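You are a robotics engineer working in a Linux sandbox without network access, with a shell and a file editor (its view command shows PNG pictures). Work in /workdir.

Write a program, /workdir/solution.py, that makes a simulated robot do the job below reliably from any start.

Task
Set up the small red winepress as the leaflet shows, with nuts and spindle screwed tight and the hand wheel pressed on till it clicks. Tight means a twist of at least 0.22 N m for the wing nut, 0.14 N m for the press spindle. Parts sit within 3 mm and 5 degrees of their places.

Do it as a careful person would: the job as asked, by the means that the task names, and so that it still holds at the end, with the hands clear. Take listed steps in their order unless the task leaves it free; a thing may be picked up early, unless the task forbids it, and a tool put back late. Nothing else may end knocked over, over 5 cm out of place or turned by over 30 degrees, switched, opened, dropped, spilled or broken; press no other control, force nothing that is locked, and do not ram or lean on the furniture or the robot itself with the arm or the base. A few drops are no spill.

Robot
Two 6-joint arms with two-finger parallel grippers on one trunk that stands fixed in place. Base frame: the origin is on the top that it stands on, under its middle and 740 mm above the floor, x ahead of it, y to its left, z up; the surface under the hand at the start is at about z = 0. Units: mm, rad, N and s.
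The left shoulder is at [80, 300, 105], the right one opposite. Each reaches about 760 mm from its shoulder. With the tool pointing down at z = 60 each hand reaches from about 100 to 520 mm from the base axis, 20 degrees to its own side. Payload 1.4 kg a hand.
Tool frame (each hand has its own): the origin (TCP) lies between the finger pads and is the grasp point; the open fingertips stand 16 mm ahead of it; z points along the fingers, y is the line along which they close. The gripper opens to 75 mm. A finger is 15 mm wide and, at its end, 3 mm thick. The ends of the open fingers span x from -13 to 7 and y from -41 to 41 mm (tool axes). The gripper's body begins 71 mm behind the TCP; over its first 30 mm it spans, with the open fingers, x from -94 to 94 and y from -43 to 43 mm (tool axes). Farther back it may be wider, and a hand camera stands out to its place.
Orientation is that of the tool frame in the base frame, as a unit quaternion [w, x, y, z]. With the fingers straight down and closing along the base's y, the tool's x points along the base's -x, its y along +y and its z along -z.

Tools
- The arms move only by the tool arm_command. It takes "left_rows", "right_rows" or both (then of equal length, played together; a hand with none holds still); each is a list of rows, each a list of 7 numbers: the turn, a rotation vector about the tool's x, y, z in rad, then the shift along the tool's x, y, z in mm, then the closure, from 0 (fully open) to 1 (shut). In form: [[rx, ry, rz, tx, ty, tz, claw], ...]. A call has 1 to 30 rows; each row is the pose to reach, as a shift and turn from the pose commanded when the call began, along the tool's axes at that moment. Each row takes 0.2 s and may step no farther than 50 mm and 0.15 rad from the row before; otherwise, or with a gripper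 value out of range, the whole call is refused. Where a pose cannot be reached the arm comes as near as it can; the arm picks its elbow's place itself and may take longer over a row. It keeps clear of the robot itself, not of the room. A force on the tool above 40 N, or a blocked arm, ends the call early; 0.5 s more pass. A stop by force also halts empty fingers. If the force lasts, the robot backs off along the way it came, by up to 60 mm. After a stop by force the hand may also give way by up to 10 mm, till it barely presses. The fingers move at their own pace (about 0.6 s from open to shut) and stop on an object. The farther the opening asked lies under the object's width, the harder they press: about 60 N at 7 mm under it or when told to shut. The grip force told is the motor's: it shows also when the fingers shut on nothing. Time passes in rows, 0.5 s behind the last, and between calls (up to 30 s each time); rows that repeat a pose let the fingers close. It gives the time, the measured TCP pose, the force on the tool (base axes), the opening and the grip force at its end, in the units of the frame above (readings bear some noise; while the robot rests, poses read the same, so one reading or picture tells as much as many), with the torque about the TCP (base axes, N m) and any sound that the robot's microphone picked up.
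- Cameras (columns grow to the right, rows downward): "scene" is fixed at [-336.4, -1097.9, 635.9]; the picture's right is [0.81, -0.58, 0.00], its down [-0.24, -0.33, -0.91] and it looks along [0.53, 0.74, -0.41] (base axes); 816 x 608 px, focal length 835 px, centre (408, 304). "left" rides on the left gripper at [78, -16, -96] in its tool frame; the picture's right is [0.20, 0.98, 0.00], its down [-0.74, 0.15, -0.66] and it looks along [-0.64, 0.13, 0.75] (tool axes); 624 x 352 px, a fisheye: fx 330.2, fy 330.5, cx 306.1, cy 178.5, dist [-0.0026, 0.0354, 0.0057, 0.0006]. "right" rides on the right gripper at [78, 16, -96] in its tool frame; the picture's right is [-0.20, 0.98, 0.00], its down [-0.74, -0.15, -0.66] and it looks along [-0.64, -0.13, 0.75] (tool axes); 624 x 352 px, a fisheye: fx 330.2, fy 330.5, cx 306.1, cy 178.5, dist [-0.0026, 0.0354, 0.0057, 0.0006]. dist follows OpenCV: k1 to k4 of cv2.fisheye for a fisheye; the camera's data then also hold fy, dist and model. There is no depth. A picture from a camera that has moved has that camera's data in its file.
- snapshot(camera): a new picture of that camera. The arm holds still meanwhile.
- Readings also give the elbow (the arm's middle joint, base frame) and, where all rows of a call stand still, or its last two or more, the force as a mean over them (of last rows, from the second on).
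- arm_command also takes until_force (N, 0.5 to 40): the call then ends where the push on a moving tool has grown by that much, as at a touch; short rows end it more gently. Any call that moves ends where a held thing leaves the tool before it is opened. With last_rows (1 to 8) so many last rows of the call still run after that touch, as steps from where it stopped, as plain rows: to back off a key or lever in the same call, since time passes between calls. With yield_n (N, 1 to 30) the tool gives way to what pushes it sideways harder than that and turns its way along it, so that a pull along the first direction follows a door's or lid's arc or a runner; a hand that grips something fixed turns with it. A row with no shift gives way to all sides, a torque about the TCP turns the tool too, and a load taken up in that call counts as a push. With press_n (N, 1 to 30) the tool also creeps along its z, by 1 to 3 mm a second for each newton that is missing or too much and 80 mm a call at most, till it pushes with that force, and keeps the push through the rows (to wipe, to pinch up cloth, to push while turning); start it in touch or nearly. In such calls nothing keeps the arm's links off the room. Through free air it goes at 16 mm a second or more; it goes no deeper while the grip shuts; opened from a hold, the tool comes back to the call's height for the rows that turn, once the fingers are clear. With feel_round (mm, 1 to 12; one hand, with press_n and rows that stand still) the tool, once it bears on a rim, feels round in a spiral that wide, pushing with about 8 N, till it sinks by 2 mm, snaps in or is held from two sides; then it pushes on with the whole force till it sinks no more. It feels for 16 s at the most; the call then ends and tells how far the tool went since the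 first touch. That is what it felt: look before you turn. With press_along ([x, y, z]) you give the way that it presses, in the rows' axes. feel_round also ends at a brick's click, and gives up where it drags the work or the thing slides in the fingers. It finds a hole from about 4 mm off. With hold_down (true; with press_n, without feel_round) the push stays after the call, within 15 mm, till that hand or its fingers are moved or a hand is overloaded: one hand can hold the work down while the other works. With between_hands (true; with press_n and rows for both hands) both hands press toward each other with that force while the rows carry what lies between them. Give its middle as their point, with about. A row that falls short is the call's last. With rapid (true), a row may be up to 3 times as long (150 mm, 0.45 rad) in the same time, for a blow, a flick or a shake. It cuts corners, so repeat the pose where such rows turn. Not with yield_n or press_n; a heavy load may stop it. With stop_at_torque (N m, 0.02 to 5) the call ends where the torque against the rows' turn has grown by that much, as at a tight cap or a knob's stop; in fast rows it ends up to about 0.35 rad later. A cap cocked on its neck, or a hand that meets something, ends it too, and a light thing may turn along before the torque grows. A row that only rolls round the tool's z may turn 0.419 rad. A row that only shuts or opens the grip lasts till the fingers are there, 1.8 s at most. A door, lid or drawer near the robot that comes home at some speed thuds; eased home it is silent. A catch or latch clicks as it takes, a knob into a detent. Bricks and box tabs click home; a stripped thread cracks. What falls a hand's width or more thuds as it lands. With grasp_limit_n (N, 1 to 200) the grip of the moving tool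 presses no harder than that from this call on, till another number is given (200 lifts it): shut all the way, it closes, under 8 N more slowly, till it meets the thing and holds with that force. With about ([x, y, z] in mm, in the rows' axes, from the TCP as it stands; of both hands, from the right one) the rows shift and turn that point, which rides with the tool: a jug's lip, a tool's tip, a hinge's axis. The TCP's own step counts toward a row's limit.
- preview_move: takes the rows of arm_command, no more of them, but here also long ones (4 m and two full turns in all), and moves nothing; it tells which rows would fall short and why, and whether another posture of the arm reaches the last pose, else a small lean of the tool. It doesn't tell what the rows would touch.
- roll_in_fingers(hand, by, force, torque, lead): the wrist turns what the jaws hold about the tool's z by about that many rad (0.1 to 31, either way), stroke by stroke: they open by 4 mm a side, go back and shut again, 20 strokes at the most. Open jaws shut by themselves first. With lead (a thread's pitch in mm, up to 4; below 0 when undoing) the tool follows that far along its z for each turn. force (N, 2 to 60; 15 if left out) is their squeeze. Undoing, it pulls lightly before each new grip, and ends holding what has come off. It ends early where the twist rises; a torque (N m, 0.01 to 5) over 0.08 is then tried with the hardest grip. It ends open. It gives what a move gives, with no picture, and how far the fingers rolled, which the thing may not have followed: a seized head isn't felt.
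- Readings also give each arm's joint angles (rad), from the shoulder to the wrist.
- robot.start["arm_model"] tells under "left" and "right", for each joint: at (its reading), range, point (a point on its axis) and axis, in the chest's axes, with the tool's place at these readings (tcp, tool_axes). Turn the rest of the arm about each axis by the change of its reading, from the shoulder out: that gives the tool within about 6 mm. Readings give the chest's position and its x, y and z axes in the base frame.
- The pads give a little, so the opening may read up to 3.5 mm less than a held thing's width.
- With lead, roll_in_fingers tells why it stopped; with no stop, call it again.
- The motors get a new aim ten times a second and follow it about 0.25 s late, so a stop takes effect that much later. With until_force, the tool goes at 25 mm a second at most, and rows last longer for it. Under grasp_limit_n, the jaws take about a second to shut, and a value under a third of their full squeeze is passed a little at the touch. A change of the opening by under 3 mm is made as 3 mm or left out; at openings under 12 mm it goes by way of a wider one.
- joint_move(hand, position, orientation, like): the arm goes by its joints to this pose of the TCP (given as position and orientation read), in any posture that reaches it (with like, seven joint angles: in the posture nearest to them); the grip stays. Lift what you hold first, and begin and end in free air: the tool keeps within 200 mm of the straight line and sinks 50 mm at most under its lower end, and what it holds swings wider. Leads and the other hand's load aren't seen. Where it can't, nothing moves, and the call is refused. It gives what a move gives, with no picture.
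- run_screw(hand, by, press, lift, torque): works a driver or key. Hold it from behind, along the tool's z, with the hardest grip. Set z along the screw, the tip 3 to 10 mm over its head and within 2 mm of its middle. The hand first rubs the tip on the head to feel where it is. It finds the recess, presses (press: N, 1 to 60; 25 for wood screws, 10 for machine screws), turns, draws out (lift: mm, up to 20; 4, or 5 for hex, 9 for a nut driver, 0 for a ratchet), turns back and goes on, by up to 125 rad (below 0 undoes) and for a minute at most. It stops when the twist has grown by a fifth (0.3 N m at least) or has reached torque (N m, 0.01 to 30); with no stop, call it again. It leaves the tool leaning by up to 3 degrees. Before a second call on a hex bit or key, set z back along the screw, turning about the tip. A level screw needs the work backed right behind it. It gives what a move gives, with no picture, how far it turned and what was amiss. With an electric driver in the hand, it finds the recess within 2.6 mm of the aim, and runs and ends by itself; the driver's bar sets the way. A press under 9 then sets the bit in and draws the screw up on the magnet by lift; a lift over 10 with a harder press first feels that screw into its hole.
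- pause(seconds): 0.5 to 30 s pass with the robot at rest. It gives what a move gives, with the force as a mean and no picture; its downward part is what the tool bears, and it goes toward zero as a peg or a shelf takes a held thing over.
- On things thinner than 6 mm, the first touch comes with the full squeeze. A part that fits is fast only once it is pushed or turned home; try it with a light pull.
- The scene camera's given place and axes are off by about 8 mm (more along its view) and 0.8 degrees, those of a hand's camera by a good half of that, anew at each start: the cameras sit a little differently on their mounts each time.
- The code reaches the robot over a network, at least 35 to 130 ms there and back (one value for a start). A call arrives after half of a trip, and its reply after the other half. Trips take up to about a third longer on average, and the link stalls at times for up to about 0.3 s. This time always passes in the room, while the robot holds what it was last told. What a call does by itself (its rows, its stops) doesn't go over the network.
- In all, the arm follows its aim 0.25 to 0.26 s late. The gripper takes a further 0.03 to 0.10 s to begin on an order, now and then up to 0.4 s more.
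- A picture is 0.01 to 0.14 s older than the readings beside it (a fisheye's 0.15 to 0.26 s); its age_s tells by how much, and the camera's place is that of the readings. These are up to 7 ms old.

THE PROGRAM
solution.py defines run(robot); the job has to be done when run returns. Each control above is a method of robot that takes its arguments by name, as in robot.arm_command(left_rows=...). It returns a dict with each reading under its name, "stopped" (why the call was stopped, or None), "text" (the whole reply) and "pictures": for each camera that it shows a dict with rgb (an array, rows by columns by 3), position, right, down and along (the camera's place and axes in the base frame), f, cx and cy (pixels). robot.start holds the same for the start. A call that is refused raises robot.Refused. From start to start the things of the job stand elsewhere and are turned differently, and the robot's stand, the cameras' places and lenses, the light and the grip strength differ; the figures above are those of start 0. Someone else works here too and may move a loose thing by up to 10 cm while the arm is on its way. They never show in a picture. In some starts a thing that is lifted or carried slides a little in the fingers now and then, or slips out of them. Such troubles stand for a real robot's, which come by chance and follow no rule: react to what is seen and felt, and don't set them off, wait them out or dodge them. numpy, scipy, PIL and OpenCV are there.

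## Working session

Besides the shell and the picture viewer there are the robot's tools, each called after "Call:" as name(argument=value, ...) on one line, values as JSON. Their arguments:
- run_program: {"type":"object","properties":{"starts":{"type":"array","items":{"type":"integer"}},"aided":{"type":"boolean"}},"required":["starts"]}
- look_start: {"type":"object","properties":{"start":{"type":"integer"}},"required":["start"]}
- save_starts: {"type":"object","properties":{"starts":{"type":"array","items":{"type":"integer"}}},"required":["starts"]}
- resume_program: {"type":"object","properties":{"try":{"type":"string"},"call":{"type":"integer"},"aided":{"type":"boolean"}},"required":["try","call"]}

Start 0 reads:
t: 0.0
left_position: [398.1, 294.3, 115.8]
left_orientation: [-0.003, -0.002, 1.0, -0.007]
left_force: [-0.3, -0.1, -1.1]
left_ft_torque: [-0.01, 0.0, 0.0]
left_opening: 75.0
left_grip_force: 0.1
left_joint angles: [0.007, 0.435, 0.0, 1.33, 1.382, 1.557, 0.01]
left_elbow: [191.0, 298.9, 343.8]
right_position: [398.6, -294.2, 120.7]
right_orientation: [-0.01, -0.001, 1.0, 0.006]
right_force: [0.2, 0.2, -0.3]
right_ft_torque: [0.05, 0.01, -0.02]
right_opening: 75.0
right_grip_force: 0.1
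right_joint angles: [0.009, 0.456, 0.0, 1.285, 1.422, 1.557, 0.009]
right_elbow: [195.9, -298.8, 342.0]
chest position: [-0.0, -0.2, 105.1]
chest axes: [[1.0, 0.0, 0.0], [0.0, 1.0, 0.0], [0.0, 0.0, 1.0]]
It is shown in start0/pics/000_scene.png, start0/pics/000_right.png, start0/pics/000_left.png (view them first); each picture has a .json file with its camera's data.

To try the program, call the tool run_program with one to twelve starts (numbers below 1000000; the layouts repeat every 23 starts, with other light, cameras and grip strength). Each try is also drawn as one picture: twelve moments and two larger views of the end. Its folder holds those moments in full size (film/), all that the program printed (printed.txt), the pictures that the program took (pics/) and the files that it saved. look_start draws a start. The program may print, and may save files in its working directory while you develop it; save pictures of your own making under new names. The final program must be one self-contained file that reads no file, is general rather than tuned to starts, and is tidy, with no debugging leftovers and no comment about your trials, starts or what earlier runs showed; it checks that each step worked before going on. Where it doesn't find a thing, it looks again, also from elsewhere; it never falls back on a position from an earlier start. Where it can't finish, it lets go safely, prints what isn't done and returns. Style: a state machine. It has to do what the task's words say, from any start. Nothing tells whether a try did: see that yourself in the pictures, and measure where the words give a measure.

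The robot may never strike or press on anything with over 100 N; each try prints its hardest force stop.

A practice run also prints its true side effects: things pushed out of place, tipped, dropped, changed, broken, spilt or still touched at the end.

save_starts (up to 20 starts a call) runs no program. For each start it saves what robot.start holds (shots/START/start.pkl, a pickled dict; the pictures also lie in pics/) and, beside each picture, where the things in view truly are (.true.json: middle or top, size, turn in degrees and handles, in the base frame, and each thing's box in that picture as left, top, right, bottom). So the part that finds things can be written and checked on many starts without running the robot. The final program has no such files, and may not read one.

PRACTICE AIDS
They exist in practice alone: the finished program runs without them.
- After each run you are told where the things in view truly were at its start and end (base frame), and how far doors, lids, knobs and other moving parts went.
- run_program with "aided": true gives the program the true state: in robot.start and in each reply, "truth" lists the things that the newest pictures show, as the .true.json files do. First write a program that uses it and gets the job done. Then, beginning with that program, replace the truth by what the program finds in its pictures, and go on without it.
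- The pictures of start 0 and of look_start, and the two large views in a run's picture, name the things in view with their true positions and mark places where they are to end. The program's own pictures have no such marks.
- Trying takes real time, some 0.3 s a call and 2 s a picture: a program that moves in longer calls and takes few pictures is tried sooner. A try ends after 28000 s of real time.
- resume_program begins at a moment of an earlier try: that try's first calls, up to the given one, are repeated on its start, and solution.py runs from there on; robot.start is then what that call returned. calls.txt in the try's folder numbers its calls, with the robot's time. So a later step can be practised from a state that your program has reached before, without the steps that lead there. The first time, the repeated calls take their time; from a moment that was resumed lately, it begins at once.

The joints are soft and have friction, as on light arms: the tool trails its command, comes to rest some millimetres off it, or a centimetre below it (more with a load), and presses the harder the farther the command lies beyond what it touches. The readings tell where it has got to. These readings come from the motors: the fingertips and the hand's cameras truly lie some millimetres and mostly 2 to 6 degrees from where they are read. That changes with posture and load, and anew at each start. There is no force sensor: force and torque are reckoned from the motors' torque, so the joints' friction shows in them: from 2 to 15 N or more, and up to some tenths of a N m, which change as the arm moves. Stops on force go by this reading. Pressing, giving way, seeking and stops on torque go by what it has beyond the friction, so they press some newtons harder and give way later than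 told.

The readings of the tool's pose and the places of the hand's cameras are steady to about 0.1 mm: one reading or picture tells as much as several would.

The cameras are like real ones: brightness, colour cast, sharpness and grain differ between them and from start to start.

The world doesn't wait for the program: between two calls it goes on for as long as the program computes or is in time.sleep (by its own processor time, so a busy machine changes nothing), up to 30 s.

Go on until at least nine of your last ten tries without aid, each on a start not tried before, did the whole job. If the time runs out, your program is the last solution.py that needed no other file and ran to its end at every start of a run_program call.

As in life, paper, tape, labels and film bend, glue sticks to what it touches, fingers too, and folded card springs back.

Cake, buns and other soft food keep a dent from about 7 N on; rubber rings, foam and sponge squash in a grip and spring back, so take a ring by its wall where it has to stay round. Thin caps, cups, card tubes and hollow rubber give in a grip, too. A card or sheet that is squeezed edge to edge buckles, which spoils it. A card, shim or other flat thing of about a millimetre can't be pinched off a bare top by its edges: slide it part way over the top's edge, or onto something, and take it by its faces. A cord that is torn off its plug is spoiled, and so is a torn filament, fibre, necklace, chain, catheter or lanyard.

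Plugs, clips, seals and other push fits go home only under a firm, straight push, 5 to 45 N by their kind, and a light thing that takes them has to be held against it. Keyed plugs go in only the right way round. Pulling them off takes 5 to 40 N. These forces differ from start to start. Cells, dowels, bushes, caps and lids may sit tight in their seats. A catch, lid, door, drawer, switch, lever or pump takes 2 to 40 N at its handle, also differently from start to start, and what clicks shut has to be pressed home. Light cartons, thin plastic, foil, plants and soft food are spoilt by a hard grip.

```bash
cd /workdir; ls -laR . | head -50; cat start0/pics/*.json; nproc; free -g; python3 -c "import cv2, scipy, numpy; print(cv2.__version__, scipy.__version__, numpy.__version__)"; python3 --version; pip list 2>/dev/null
```

```text
.:
total 16
drwxr-xr-x  4 agent agent 4096 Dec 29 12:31 .
drwxr-xr-x 22 root  root  4096 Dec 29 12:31 ..
drwxr-xr-x  2 agent agent 4096 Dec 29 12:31 pics
drwxr-xr-x  3 agent agent 4096 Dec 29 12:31 start0

./pics:
total 8
drwxr-xr-x 2 agent agent 4096 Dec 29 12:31 .
drwxr-xr-x 4 agent agent 4096 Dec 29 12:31 ..

./start0:
total 12
drwxr-xr-x 3 agent agent 4096 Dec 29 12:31 .
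drwxr-xr-x 4 agent agent 4096 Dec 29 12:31 ..
drwxr-xr-x 2 agent agent 4096 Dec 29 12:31 pics

./start0/pics:
total 1376
drwxr-xr-x 2 agent agent   4096 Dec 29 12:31 .
drwxr-xr-x 3 agent agent   4096 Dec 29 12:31 ..
-rw-r--r-- 1 agent agent    272 Jan  1  1970 000_left.json
-rw-r--r-- 1 agent agent 281700 Jan  1  1970 000_left.png
-rw-r--r-- 1 agent agent    273 Jan  1  1970 000_right.json
-rw-r--r-- 1 agent agent 342215 Jan  1  1970 000_right.png
-rw-r--r-- 1 agent agent    197 Jan  1  1970 000_scene.json
-rw-r--r-- 1 agent agent 760558 Jan  1  1970 000_scene.png
{"position": [321.5, 279.4, 212.6], "right": [-0.2073, 0.9782, -0.0122], "down": [0.7413, 0.1652, 0.6505], "along": [0.6383, 0.1257, -0.7594], "f": 330.2, "cx": 306.1, "cy": 178.5, "fy": 330.5, "dist": [-0.0026, 0.0354, 0.0057, 0.0006], "model": "fisheye", "age_s": 0.216}{"position": [322.8, -279.3, 218.0], "right": [0.2013, 0.9795, 0.0097], "down": [0.7516, -0.1608, 0.6397], "along": [0.6281, -0.1215, -0.7686], "f": 330.2, "cx": 306.1, "cy": 178.5, "fy": 330.5, "dist": [-0.0026, 0.0354, 0.0057, 0.0006], "model": "fisheye", "age_s": 0.208}{"position": [-336.4, -1097.9, 635.9], "right": [0.813, -0.5822, 0.0], "down": [-0.2382, -0.3327, -0.9124], "along": [0.5312, 0.7418, -0.4092], "f": 835.2, "cx": 408.0, "cy": 304.0, "age_s": 0.084}2
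               total        used        free      shared  buff/cache   available
Mem:               3           0           3           0           0           3
Swap:              0           0           0
4.12.0 1.16.1 2.3.5
Python 3.13.15
```

View /workdir/start0/pics/000_scene.png

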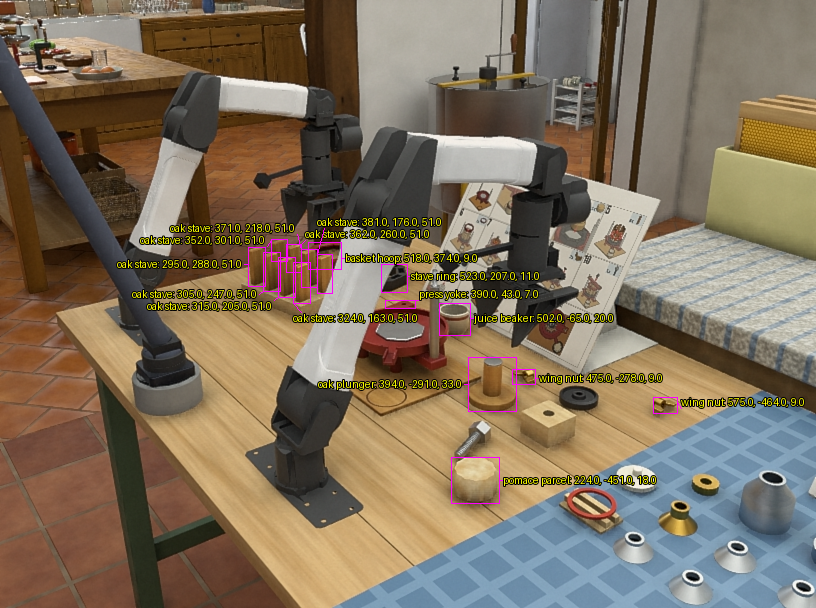

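View /workdir/start0/pics/000_right.png

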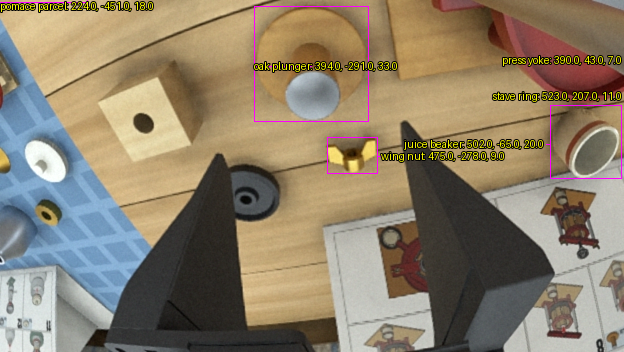

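View /workdir/start0/pics/000_left.png

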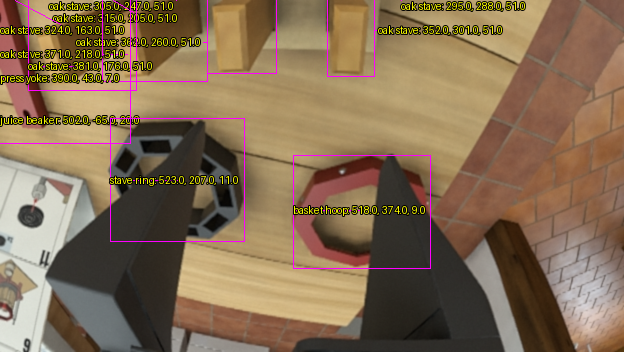

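Call:
save_starts(starts=[0,1,2,3,4,5,6,7,8,9,10,11,12,13,14,15,16,17,18,19])

```text
shots/0: start.pkl, pics/000_scene.true.json, pics/000_right.true.json, pics/000_left.true.json
shots/1: start.pkl, pics/000_scene.true.json, pics/000_right.true.json, pics/000_left.true.json
shots/2: start.pkl, pics/000_scene.true.json, pics/000_right.true.json, pics/000_left.true.json
shots/3: start.pkl, pics/000_scene.true.json, pics/000_right.true.json, pics/000_left.true.json
shots/4: start.pkl, pics/000_scene.true.json, pics/000_right.true.json, pics/000_left.true.json
shots/5: start.pkl, pics/000_scene.true.json, pics/000_right.true.json, pics/000_left.true.json
shots/6: start.pkl, pics/000_scene.true.json, pics/000_right.true.json, pics/000_left.true.json
shots/7: start.pkl, pics/000_scene.true.json, pics/000_right.true.json, pics/000_left.true.json
shots/8: start.pkl, pics/000_scene.true.json, pics/000_right.true.json, pics/000_left.true.json
shots/9: start.pkl, pics/000_scene.true.json, pics/000_right.true.json, pics/000_left.true.json
shots/10: start.pkl, pics/000_scene.true.json, pics/000_right.true.json, pics/000_left.true.json
shots/11: start.pkl, pics/000_scene.true.json, pics/000_right.true.json, pics/000_left.true.json
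shots/12: start.pkl, pics/000_scene.true.json, pics/000_right.true.json, pics/000_left.true.json
shots/13: start.pkl, pics/000_scene.true.json, pics/000_right.true.json, pics/000_left.true.json
shots/14: start.pkl, pics/000_scene.true.json, pics/000_right.true.json, pics/000_left.true.json
shots/15: start.pkl, pics/000_scene.true.json, pics/000_right.true.json, pics/000_left.true.json
shots/16: start.pkl, pics/000_scene.true.json, pics/000_right.true.json, pics/000_left.true.json
shots/17: start.pkl, pics/000_scene.true.json, pics/000_right.true.json, pics/000_left.true.json
shots/18: start.pkl, pics/000_scene.true.json, pics/000_right.true.json, pics/000_left.true.json
shots/19: start.pkl, pics/000_scene.true.json, pics/000_right.true.json, pics/000_left.true.json
```

Call:
look_start(start=1)

```text
t: 0.0
left_position: [189.5, 630.9, 104.6]
left_orientation: [-0.001, -0.002, 1.0, 0.011]
left_force: [-0.4, -0.1, -0.3]
left_ft_torque: [0.03, 0.01, 0.02]
left_opening: 75.0
left_grip_force: 0.0
left_joint angles: [-1.084, 0.375, 0.0, 1.459, 1.288, 1.583, -1.079]
left_elbow: [115.1, 403.0, 350.9]
right_position: [398.6, -294.6, 133.1]
right_orientation: [0.011, 0.001, 1.0, 0.005]
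right_force: [0.6, 0.4, 0.1]
right_ft_torque: [0.0, 0.0, -0.02]
right_opening: 75.0
right_grip_force: 0.1
right_joint angles: [0.009, 0.415, 0.0, 1.285, 1.419, 1.56, 0.01]
right_elbow: [186.0, -299.0, 347.0]
chest position: [-0.0, 0.0, 105.1]
chest axes: [[1.0, 0.0, 0.0], [0.0, 1.0, 0.0], [0.0, 0.0, 1.0]]
pictures: runs/002_start1/pics/000_scene.png, runs/002_start1/pics/000_right.png, runs/002_start1/pics/000_left.png
```

```bash
cd /workdir; ls -R shots/0 runs; for c in scene left right; do echo $c; cat shots/0/pics/000_$c.true.json; echo; done; python3 -c "
import pickle
s=pickle.load(open('shots/0/start.pkl','rb'))
for k,v in s.items():
    if k=='pictures':
        for c,p in v.items(): print(c,{a:(b if a!='rgb' else b.shape) for a,b in p.items()})
    else: print(k,repr(v))
"
```

```text
runs:
002_start1

runs/002_start1:
pics

runs/002_start1/pics:
000_left.json
000_left.png
000_right.json
000_right.png
000_scene.json
000_scene.png

shots/0:
pics
start.pkl

shots/0/pics:
000_left.json
000_left.png
000_left.true.json
000_right.json
000_right.png
000_right.true.json
000_scene.json
000_scene.png
000_scene.true.json
scene
{"time_s": 0.0, "things": [{"name": "juice beaker", "centre": [502.0, -65.0, 20.0], "size": [54.0, 51.0, 40.0], "yaw": -106.0, "tilt": 0, "foot_top_z": [0.0, 40.0], "box": [439, 303, 470, 335]}, {"name": "stave ring", "centre": [523.0, 207.0, 11.0], "size": [113.0, 113.0, 22.0], "yaw": -166.0, "tilt": 0, "foot_top_z": [0.0, 22.0], "box": [381, 264, 407, 292]}, {"name": "oak stave", "centre": [295.0, 288.0, 51.0], "size": [12.0, 26.0, 90.0], "yaw": -77.0, "tilt": 0, "foot_top_z": [6.0, 96.0], "box": [248, 247, 265, 286]}, {"name": "oak stave", "centre": [305.0, 247.0, 51.0], "size": [12.0, 26.0, 90.0], "yaw": -77.0, "tilt": 0, "foot_top_z": [6.0, 96.0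], "box": [263, 252, 280, 291]}, {"name": "oak stave", "centre": [315.0, 205.0, 51.0], "size": [12.0, 26.0, 90.0], "yaw": -77.0, "tilt": 0, "foot_top_z": [6.0, 96.0], "box": [278, 257, 295, 297]}, {"name": "oak stave", "centre": [324.0, 163.0, 51.0], "size": [12.0, 26.0, 90.0], "yaw": -77.0, "tilt": 0, "foot_top_z": [6.0, 96.0], "box": [293, 262, 310, 303]}, {"name": "oak stave", "centre": [352.0, 301.0, 51.0], "size": [12.0, 26.0, 90.0], "yaw": -77.0, "tilt": 0, "foot_top_z": [6.0, 96.0], "box": [271, 239, 287, 261]}, {"name": "oak stave", "centre": [362.0, 260.0, 51.0], "size": [12.0, 26.0, 90.0], "yaw": -77.0, "tilt": 0, "foot_top_z": [6.0, 96.0], "box": [286, 244, 301, 272]}, {"name": "oak stave", "centre": [371.0, 218.0, 51.0], "size": [12.0, 26.0, 90.0], "yaw": -77.0, "tilt": 0, "foot_top_z": [6.0, 96.0], "box": [301, 249, 317, 287]}, {"name": "oak stave", "centre": [381.0, 176.0, 51.0], "size": [12.0, 26.0, 90.0], "yaw": -77.0, "tilt": 0, "foot_top_z": [6.0, 96.0], "box": [317, 254, 332, 293]}, {"name": "basket hoop", "centre": [518.0, 374.0, 9.0], "size": [116.0, 116.0, 17.0], "yaw": -144.0, "tilt": 0, "foot_top_z": [0.0, 17.0], "box": [308, 242, 341, 269]}, {"name": "pomace parcel", "centre": [224.0, -451.0, 18.0], "size": [58.0, 58.0, 36.0], "yaw": 164.0, "tilt": 0, "foot_top_z": [0.0, 36.0], "box": [451, 457, 499, 503]}, {"name": "oak plunger", "centre": [394.0, -291.0, 33.0], "size": [73.0, 73.0, 66.0], "yaw": -97.0, "tilt": 0, "foot_top_z": [0.0, 66.0], "box": [468, 357, 516, 411]}, {"name": "press yoke", "centre": [390.0, 43.0, 7.0], "size": [210.0, 28.0, 14.0], "yaw": -171.0, "tilt": 0, "foot_top_z": [0.0, 14.0], "box": [385, 300, 415, 308]}, {"name": "wing nut", "centre": [575.0, -464.0, 9.0], "size": [38.0, 17.0, 22.0], "yaw": 2.0, "tilt": 90, "foot_top_z":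 [0.0, 17.0], "box": [653, 397, 677, 413]}, {"name": "wing nut", "centre": [475.0, -278.0, 9.0], "size": [38.0, 17.0, 22.0], "yaw": -94.0, "tilt": 90, "foot_top_z": [0.0, 17.0], "box": [512, 369, 535, 384]}]}
left
{"time_s": 0.0, "things": [{"name": "juice beaker", "centre": [502.0, -65.0, 20.0], "size": [54.0, 51.0, 40.0], "yaw": -106.0, "tilt": 0, "foot_top_z": [0.0, 40.0], "box": [-86, 84, -20, 154]}, {"name": "stave ring", "centre": [523.0, 207.0, 11.0], "size": [113.0, 113.0, 22.0], "yaw": -166.0, "tilt": 0, "foot_top_z": [0.0, 22.0], "box": [110, 118, 244, 241]}, {"name": "oak stave", "centre": [295.0, 288.0, 51.0], "size": [12.0, 26.0, 90.0], "yaw": -77.0, "tilt": 0, "foot_top_z": [6.0, 96.0], "box": [327, -168, 397, -68]}, {"name": "oak stave", "centre": [305.0, 247.0, 51.0], "size": [12.0, 26.0, 90.0], "yaw": -77.0, "tilt": 0, "foot_top_z": [6.0, 96.0], "box": [180, -168, 280, -64]}, {"name": "oak stave", "centre": [315.0, 205.0, 51.0], "size": [12.0, 26.0, 90.0], "yaw": -77.0, "tilt": 0, "foot_top_z": [6.0, 96.0], "box": [53, -162, 213, -36]}, {"name": "oak stave", "centre": [324.0, 163.0, 51.0], "size": [12.0, 26.0, 90.0], "yaw": -77.0, "tilt": 0, "foot_top_z": [6.0, 96.0], "box": [-30, -151, 151, -8]}, {"name": "oak stave", "centre": [352.0, 301.0, 51.0], "size": [12.0, 26.0, 90.0], "yaw": -77.0, "tilt": 0, "foot_top_z": [6.0, 96.0], "box": [327, -17, 374, 76]}, {"name": "oak stave", "centre": [362.0, 260.0, 51.0], "size": [12.0, 26.0, 90.0], "yaw": -77.0, "tilt": 0, "foot_top_z": [6.0, 96.0], "box": [207, -18, 276, 73]}, {"name": "oak stave", "centre": [371.0, 218.0, 51.0], "size": [12.0, 26.0, 90.0], "yaw": -77.0, "tilt": 0, "foot_top_z": [6.0, 96.0], "box": [102, -14, 207, 81]}, {"name": "oak stave", "centre": [381.0, 176.0, 51.0], "size": [12.0, 26.0, 90.0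], "yaw": -77.0, "tilt": 0, "foot_top_z": [6.0, 96.0], "box": [28, -5, 136, 90]}, {"name": "basket hoop", "centre": [518.0, 374.0, 9.0], "size": [116.0, 116.0, 17.0], "yaw": -144.0, "tilt": 0, "foot_top_z": [0.0, 17.0], "box": [293, 155, 430, 268]}, {"name": "pomace parcel", "centre": [224.0, -451.0, 18.0], "size": [58.0, 58.0, 36.0], "yaw": 164.0, "tilt": 0, "foot_top_z": [0.0, 36.0]}, {"name": "oak plunger", "centre": [394.0, -291.0, 33.0], "size": [73.0, 73.0, 66.0], "yaw": -97.0, "tilt": 0, "foot_top_z": [0.0, 66.0]}, {"name": "press yoke", "centre": [390.0, 43.0, 7.0], "size": [210.0, 28.0, 14.0], "yaw": -171.0, "tilt": 0, "foot_top_z": [0.0, 14.0], "box": [-94, -191, 130, 143]}, {"name": "wing nut", "centre": [575.0, -464.0, 9.0], "size": [38.0, 17.0, 22.0], "yaw": 2.0, "tilt": 90, "foot_top_z": [0.0, 17.0]}, {"name": "wing nut", "centre": [475.0, -278.0, 9.0], "size": [38.0, 17.0, 22.0], "yaw": -94.0, "tilt": 90, "foot_top_z": [0.0, 17.0]}]}
right
{"time_s": 0.0, "things": [{"name": "juice beaker", "centre": [502.0, -65.0, 20.0], "size": [54.0, 51.0, 40.0], "yaw": -106.0, "tilt": 0, "foot_top_z": [0.0, 40.0], "box": [550, 105, 621, 178]}, {"name": "stave ring", "centre": [523.0, 207.0, 11.0], "size": [113.0, 113.0, 22.0], "yaw": -166.0, "tilt": 0, "foot_top_z": [0.0, 22.0], "box": [687, 101, 706, 154]}, {"name": "oak stave", "centre": [295.0, 288.0, 51.0], "size": [12.0, 26.0, 90.0], "yaw": -77.0, "tilt": 0, "foot_top_z": [6.0, 96.0]}, {"name": "oak stave", "centre": [305.0, 247.0, 51.0], "size": [12.0, 26.0, 90.0], "yaw": -77.0, "tilt": 0, "foot_top_z": [6.0, 96.0]}, {"name": "oak stave", "centre": [315.0, 205.0, 51.0], "size": [12.0, 26.0, 90.0], "yaw": -77.0, "tilt": 0, "foot_top_z": [6.0, 96.0]}, {"name": "oak stave", "centre": [324.0, 163.0, 51.0], "size": [12.0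, 26.0, 90.0], "yaw": -77.0, "tilt": 0, "foot_top_z": [6.0, 96.0]}, {"name": "oak stave", "centre": [352.0, 301.0, 51.0], "size": [12.0, 26.0, 90.0], "yaw": -77.0, "tilt": 0, "foot_top_z": [6.0, 96.0]}, {"name": "oak stave", "centre": [362.0, 260.0, 51.0], "size": [12.0, 26.0, 90.0], "yaw": -77.0, "tilt": 0, "foot_top_z": [6.0, 96.0]}, {"name": "oak stave", "centre": [371.0, 218.0, 51.0], "size": [12.0, 26.0, 90.0], "yaw": -77.0, "tilt": 0, "foot_top_z": [6.0, 96.0]}, {"name": "oak stave", "centre": [381.0, 176.0, 51.0], "size": [12.0, 26.0, 90.0], "yaw": -77.0, "tilt": 0, "foot_top_z": [6.0, 96.0]}, {"name": "basket hoop", "centre": [518.0, 374.0, 9.0], "size": [116.0, 116.0, 17.0], "yaw": -144.0, "tilt": 0, "foot_top_z": [0.0, 17.0]}, {"name": "pomace parcel", "centre": [224.0, -451.0, 18.0], "size": [58.0, 58.0, 36.0], "yaw": 164.0, "tilt": 0, "foot_top_z": [0.0, 36.0], "box": [-72, -164, 87, 2]}, {"name": "oak plunger", "centre": [394.0, -291.0, 33.0], "size": [73.0, 73.0, 66.0], "yaw": -97.0, "tilt": 0, "foot_top_z": [0.0, 66.0], "box": [254, 6, 368, 121]}, {"name": "press yoke", "centre": [390.0, 43.0, 7.0], "size": [210.0, 28.0, 14.0], "yaw": -171.0, "tilt": 0, "foot_top_z": [0.0, 14.0], "box": [629, -6, 704, 122]}, {"name": "wing nut", "centre": [575.0, -464.0, 9.0], "size": [38.0, 17.0, 22.0], "yaw": 2.0, "tilt": 90, "foot_top_z": [0.0, 17.0]}, {"name": "wing nut", "centre": [475.0, -278.0, 9.0], "size": [38.0, 17.0, 22.0], "yaw": -94.0, "tilt": 90, "foot_top_z": [0.0, 17.0], "box": [327, 137, 377, 173]}]}
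stopped None
text 't: 0.0\nleft_position: [398.1, 294.3, 115.8]\nleft_orientation: [-0.003, -0.002, 1.0, -0.007]\nleft_force: [-0.3, -0.1, -1.1]\nleft_ft_torque: [-0.01, 0.0, 0.0]\nleft_opening: 75.0\nleft_grip_force: 0.1\nleft_joint angles: [0.007, 0.435, 0.0, 1.33, 1.382, 1.557, 0.01]\nleft_elbow: [191.0, 298.9, 343.8]\nright_position: [398.6, -294.2, 120.7]\nright_orientation: [-0.01, -0.001, 1.0, 0.006]\nright_force: [0.2, 0.2, -0.3]\nright_ft_torque: [0.05, 0.01, -0.02]\nright_opening: 75.0\nright_grip_force: 0.1\nright_joint angles: [0.009, 0.456, 0.0, 1.285, 1.422, 1.557, 0.009]\nright_elbow: [195.9, -298.8, 342.0]\nchest position: [-0.0, -0.2, 105.1]\nchest axes: [[1.0, 0.0, 0.0], [0.0, 1.0, 0.0], [0.0, 0.0, 1.0]]'
t 0.0
left_position [398.1, 294.3, 115.8]
left_orientation [-0.003, -0.002, 1.0, -0.007]
left_force [-0.3, -0.1, -1.1]
left_ft_torque [-0.01, 0.0, 0.0]
left_opening 75.0
left_grip_force 0.1
left_joint angles [0.007, 0.435, 0.0, 1.33, 1.382, 1.557, 0.01]
left_elbow [191.0, 298.9, 343.8]
right_position [398.6, -294.2, 120.7]
right_orientation [-0.01, -0.001, 1.0, 0.006]
right_force [0.2, 0.2, -0.3]
right_ft_torque [0.05, 0.01, -0.02]
right_opening 75.0
right_grip_force 0.1
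right_joint angles [0.009, 0.456, 0.0, 1.285, 1.422, 1.557, 0.009]
right_elbow [195.9, -298.8, 342.0]
chest position [-0.0, -0.2, 105.1]
chest axes [[1.0, 0.0, 0.0], [0.0, 1.0, 0.0], [0.0, 0.0, 1.0]]
scene {'position': array([ -336.4, -1097.9,   635.9]), 'right': array([ 0.813 , -0.5822,  0.    ]), 'down': array([-0.2382, -0.3327, -0.9124]), 'along': array([ 0.5312,  0.7418, -0.4092]), 'f': 835.2, 'cx': 408.0, 'cy': 304.0, 'age_s': 0.084, 'rgb': (608, 816, 3)}
right {'position': array([ 322.8, -279.3,  218. ]), 'right': array([0.2013, 0.9795, 0.0097]), 'down': array([ 0.7516, -0.1608,  0.6397]), 'along': array([ 0.6281, -0.1215, -0.7686]), 'f': 330.2, 'cx': 306.1, 'cy': 178.5, 'fy': 330.5, 'dist': array([-0.0026,  0.0354,  0.0057,  0.0006]), 'model': 'fisheye', 'age_s': 0.208, 'rgb': (352, 624, 3)}
left {'position': array([321.5, 279.4, 212.6]), 'right': array([-0.2073,  0.9782, -0.0122]), 'down': array([0.7413, 0.1652, 0.6505]), 'along': array([ 0.6383,  0.1257, -0.7594]), 'f': 330.2, 'cx': 306.1, 'cy': 178.5, 'fy': 330.5, 'dist': array([-0.0026,  0.0354,  0.0057,  0.0006]), 'model': 'fisheye', 'age_s': 0.216, 'rgb': (352, 624, 3)}
arm_model {'left': {'at': [0.0075, 0.43546, 0.0, 1.32994, 1.3816, 1.55631, 0.011], 'range': [[-2.58309, 3.01942], [-1.53589, 2.05949], [0.0, 0.0], [0.03491, 3.05433], [-1.53589, 1.53589], [0.03491, 3.10669], [-2.05949, 2.05949]], 'point': [[60.0, 300.0, -40.9], [80.0, 299.8, 0.0], [80.0, 299.8, 0.0], [191.3, 299.0, 239.4], [443.3, 297.1, 250.9], [482.4, 296.8, 176.7], [442.7, 296.6, 141.6]], 'axis': [[0.0, 0.0, -1.0], [0.0076, 1.0, 0.0], [0.0, 0.0, 0.0], [0.0076, 1.0, 0.0], [0.0076, 1.0, 0.0], [1.0, -0.0076, -0.0054], [0.0055, 0.0145, 0.9999]], 'slides': [False, False, False, False, False, False, False], 'tcp': [398.0, 294.5, 10.9], 'tool_axes':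 [[-1.0, -0.0035, 0.0056], [-0.0036, 0.9999, -0.0144], [-0.0055, -0.0145, -0.9999]]}, 'right': {'at': [0.00925, 0.45483, 0.0, 1.28526, 1.42175, 1.55753, 0.00803], 'range': [[-2.58309, 3.01942], [-1.53589, 2.05949], [0.0, 0.0], [0.03491, 3.05433], [-1.53589, 1.53589], [0.03491, 3.10669], [-2.05949, 2.05949]], 'point': [[60.0, -300.0, -40.9], [80.0, -299.8, 0.0], [80.0, -299.8, 0.0], [196.0, -298.7, 237.2], [447.6, -296.4, 255.0], [485.6, -296.0, 180.2], [445.3, -295.9, 145.8]], 'axis': [[0.0, 0.0, 1.0], [-0.0093, 1.0, 0.0], [0.0, 0.0, 0.0], [-0.0093, 1.0, 0.0], [-0.0093, 1.0, 0.0], [-0.9998, -0.0093, 0.0204], [-0.0205, 0.013, -0.9997]], 'slides': [False, False, False, False, False, False, False], 'tcp': [398.7, -294.3, 15.7], 'tool_axes': [[-0.9998, -0.0013, 0.0205], [-0.001, 0.9999, 0.013], [-0.0205, 0.013, -0.9997]]}}
```

View /workdir/runs/002_start1/pics/000_scene.png

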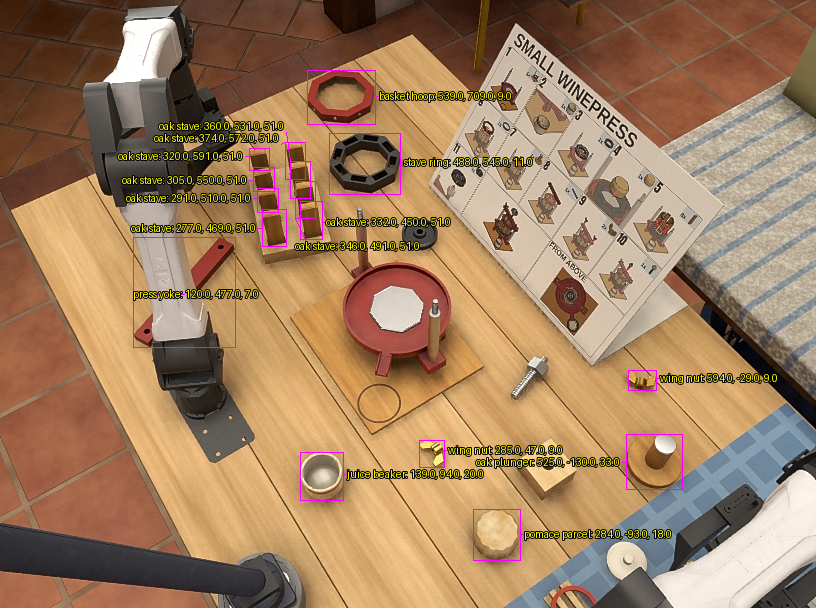

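```bash
cd /workdir; cat > sheet.py <<'E'
import sys, cv2, numpy as np
def sheet(files,out,cols,scale=1.0,label=True):
    ims=[cv2.imread(f) for f in files]
    h=max(i.shape[0] for i in ims); w=max(i.shape[1] for i in ims)
    rows=(len(ims)+cols-1)//cols
    S=np.zeros((rows*h,cols*w,3),np.uint8)
    for k,i in enumerate(ims):
        r,c=divmod(k,cols); S[r*h:r*h+i.shape[0],c*w:c*w+i.shape[1]]=i
        if label: cv2.putText(S,files[k][-34:],(c*w+5,r*h+18),0,0.55,(0,255,255),2)
    if scale!=1: S=cv2.resize(S,None,fx=scale,fy=scale,interpolation=cv2.INTER_AREA if scale<1 else cv2.INTER_CUBIC)
    cv2.imwrite(out,S)
if __name__=='__main__':
    sheet(sys.argv[4:],sys.argv[1],int(sys.argv[2]),float(sys.argv[3]))
E
mkdir -p v; python3 sheet.py v/a.png 2 1 shots/{2,3,4,5}/pics/000_scene.png;  python3 sheet.py v/b.png 3 0.8 shots/{6,7,8,9,10,11}/pics/000_scene.png; python3 sheet.py v/c.png 3 0.8 shots/{12,13,14,15,16,17,18,19}/pics/000_scene.png
```

```text
(no output)
```

Call:
save_starts(starts=[20,21,22,23,24,25,26,27,28,29,30,31,32,33,34,35,36,37,38,39])

```text
shots/20: start.pkl, pics/000_scene.true.json, pics/000_right.true.json, pics/000_left.true.json
shots/21: start.pkl, pics/000_scene.true.json, pics/000_right.true.json, pics/000_left.true.json
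shots/22: start.pkl, pics/000_scene.true.json, pics/000_right.true.json, pics/000_left.true.json
shots/23: start.pkl, pics/000_scene.true.json, pics/000_right.true.json, pics/000_left.true.json
start 24: the simulator could not run this start; take another
shots/25: start.pkl, pics/000_scene.true.json, pics/000_right.true.json, pics/000_left.true.json
shots/26: start.pkl, pics/000_scene.true.json, pics/000_right.true.json, pics/000_left.true.json
shots/27: start.pkl, pics/000_scene.true.json, pics/000_right.true.json, pics/000_left.true.json
shots/28: start.pkl, pics/000_scene.true.json, pics/000_right.true.json, pics/000_left.true.json
shots/29: start.pkl, pics/000_scene.true.json, pics/000_right.true.json, pics/000_left.true.json
shots/30: start.pkl, pics/000_scene.true.json, pics/000_right.true.json, pics/000_left.true.json
shots/31: start.pkl, pics/000_scene.true.json, pics/000_right.true.json, pics/000_left.true.json
shots/32: start.pkl, pics/000_scene.true.json, pics/000_right.true.json, pics/000_left.true.json
shots/33: start.pkl, pics/000_scene.true.json, pics/000_right.true.json, pics/000_left.true.json
shots/34: start.pkl, pics/000_scene.true.json, pics/000_right.true.json, pics/000_left.true.json
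shots/35: start.pkl, pics/000_scene.true.json, pics/000_right.true.json, pics/000_left.true.json
shots/36: start.pkl, pics/000_scene.true.json, pics/000_right.true.json, pics/000_left.true.json
shots/37: start.pkl, pics/000_scene.true.json, pics/000_right.true.json, pics/000_left.true.json
shots/38: start.pkl, pics/000_scene.true.json, pics/000_right.true.json, pics/000_left.true.json
shots/39: start.pkl, pics/000_scene.true.json, pics/000_right.true.json, pics/000_left.true.json
```

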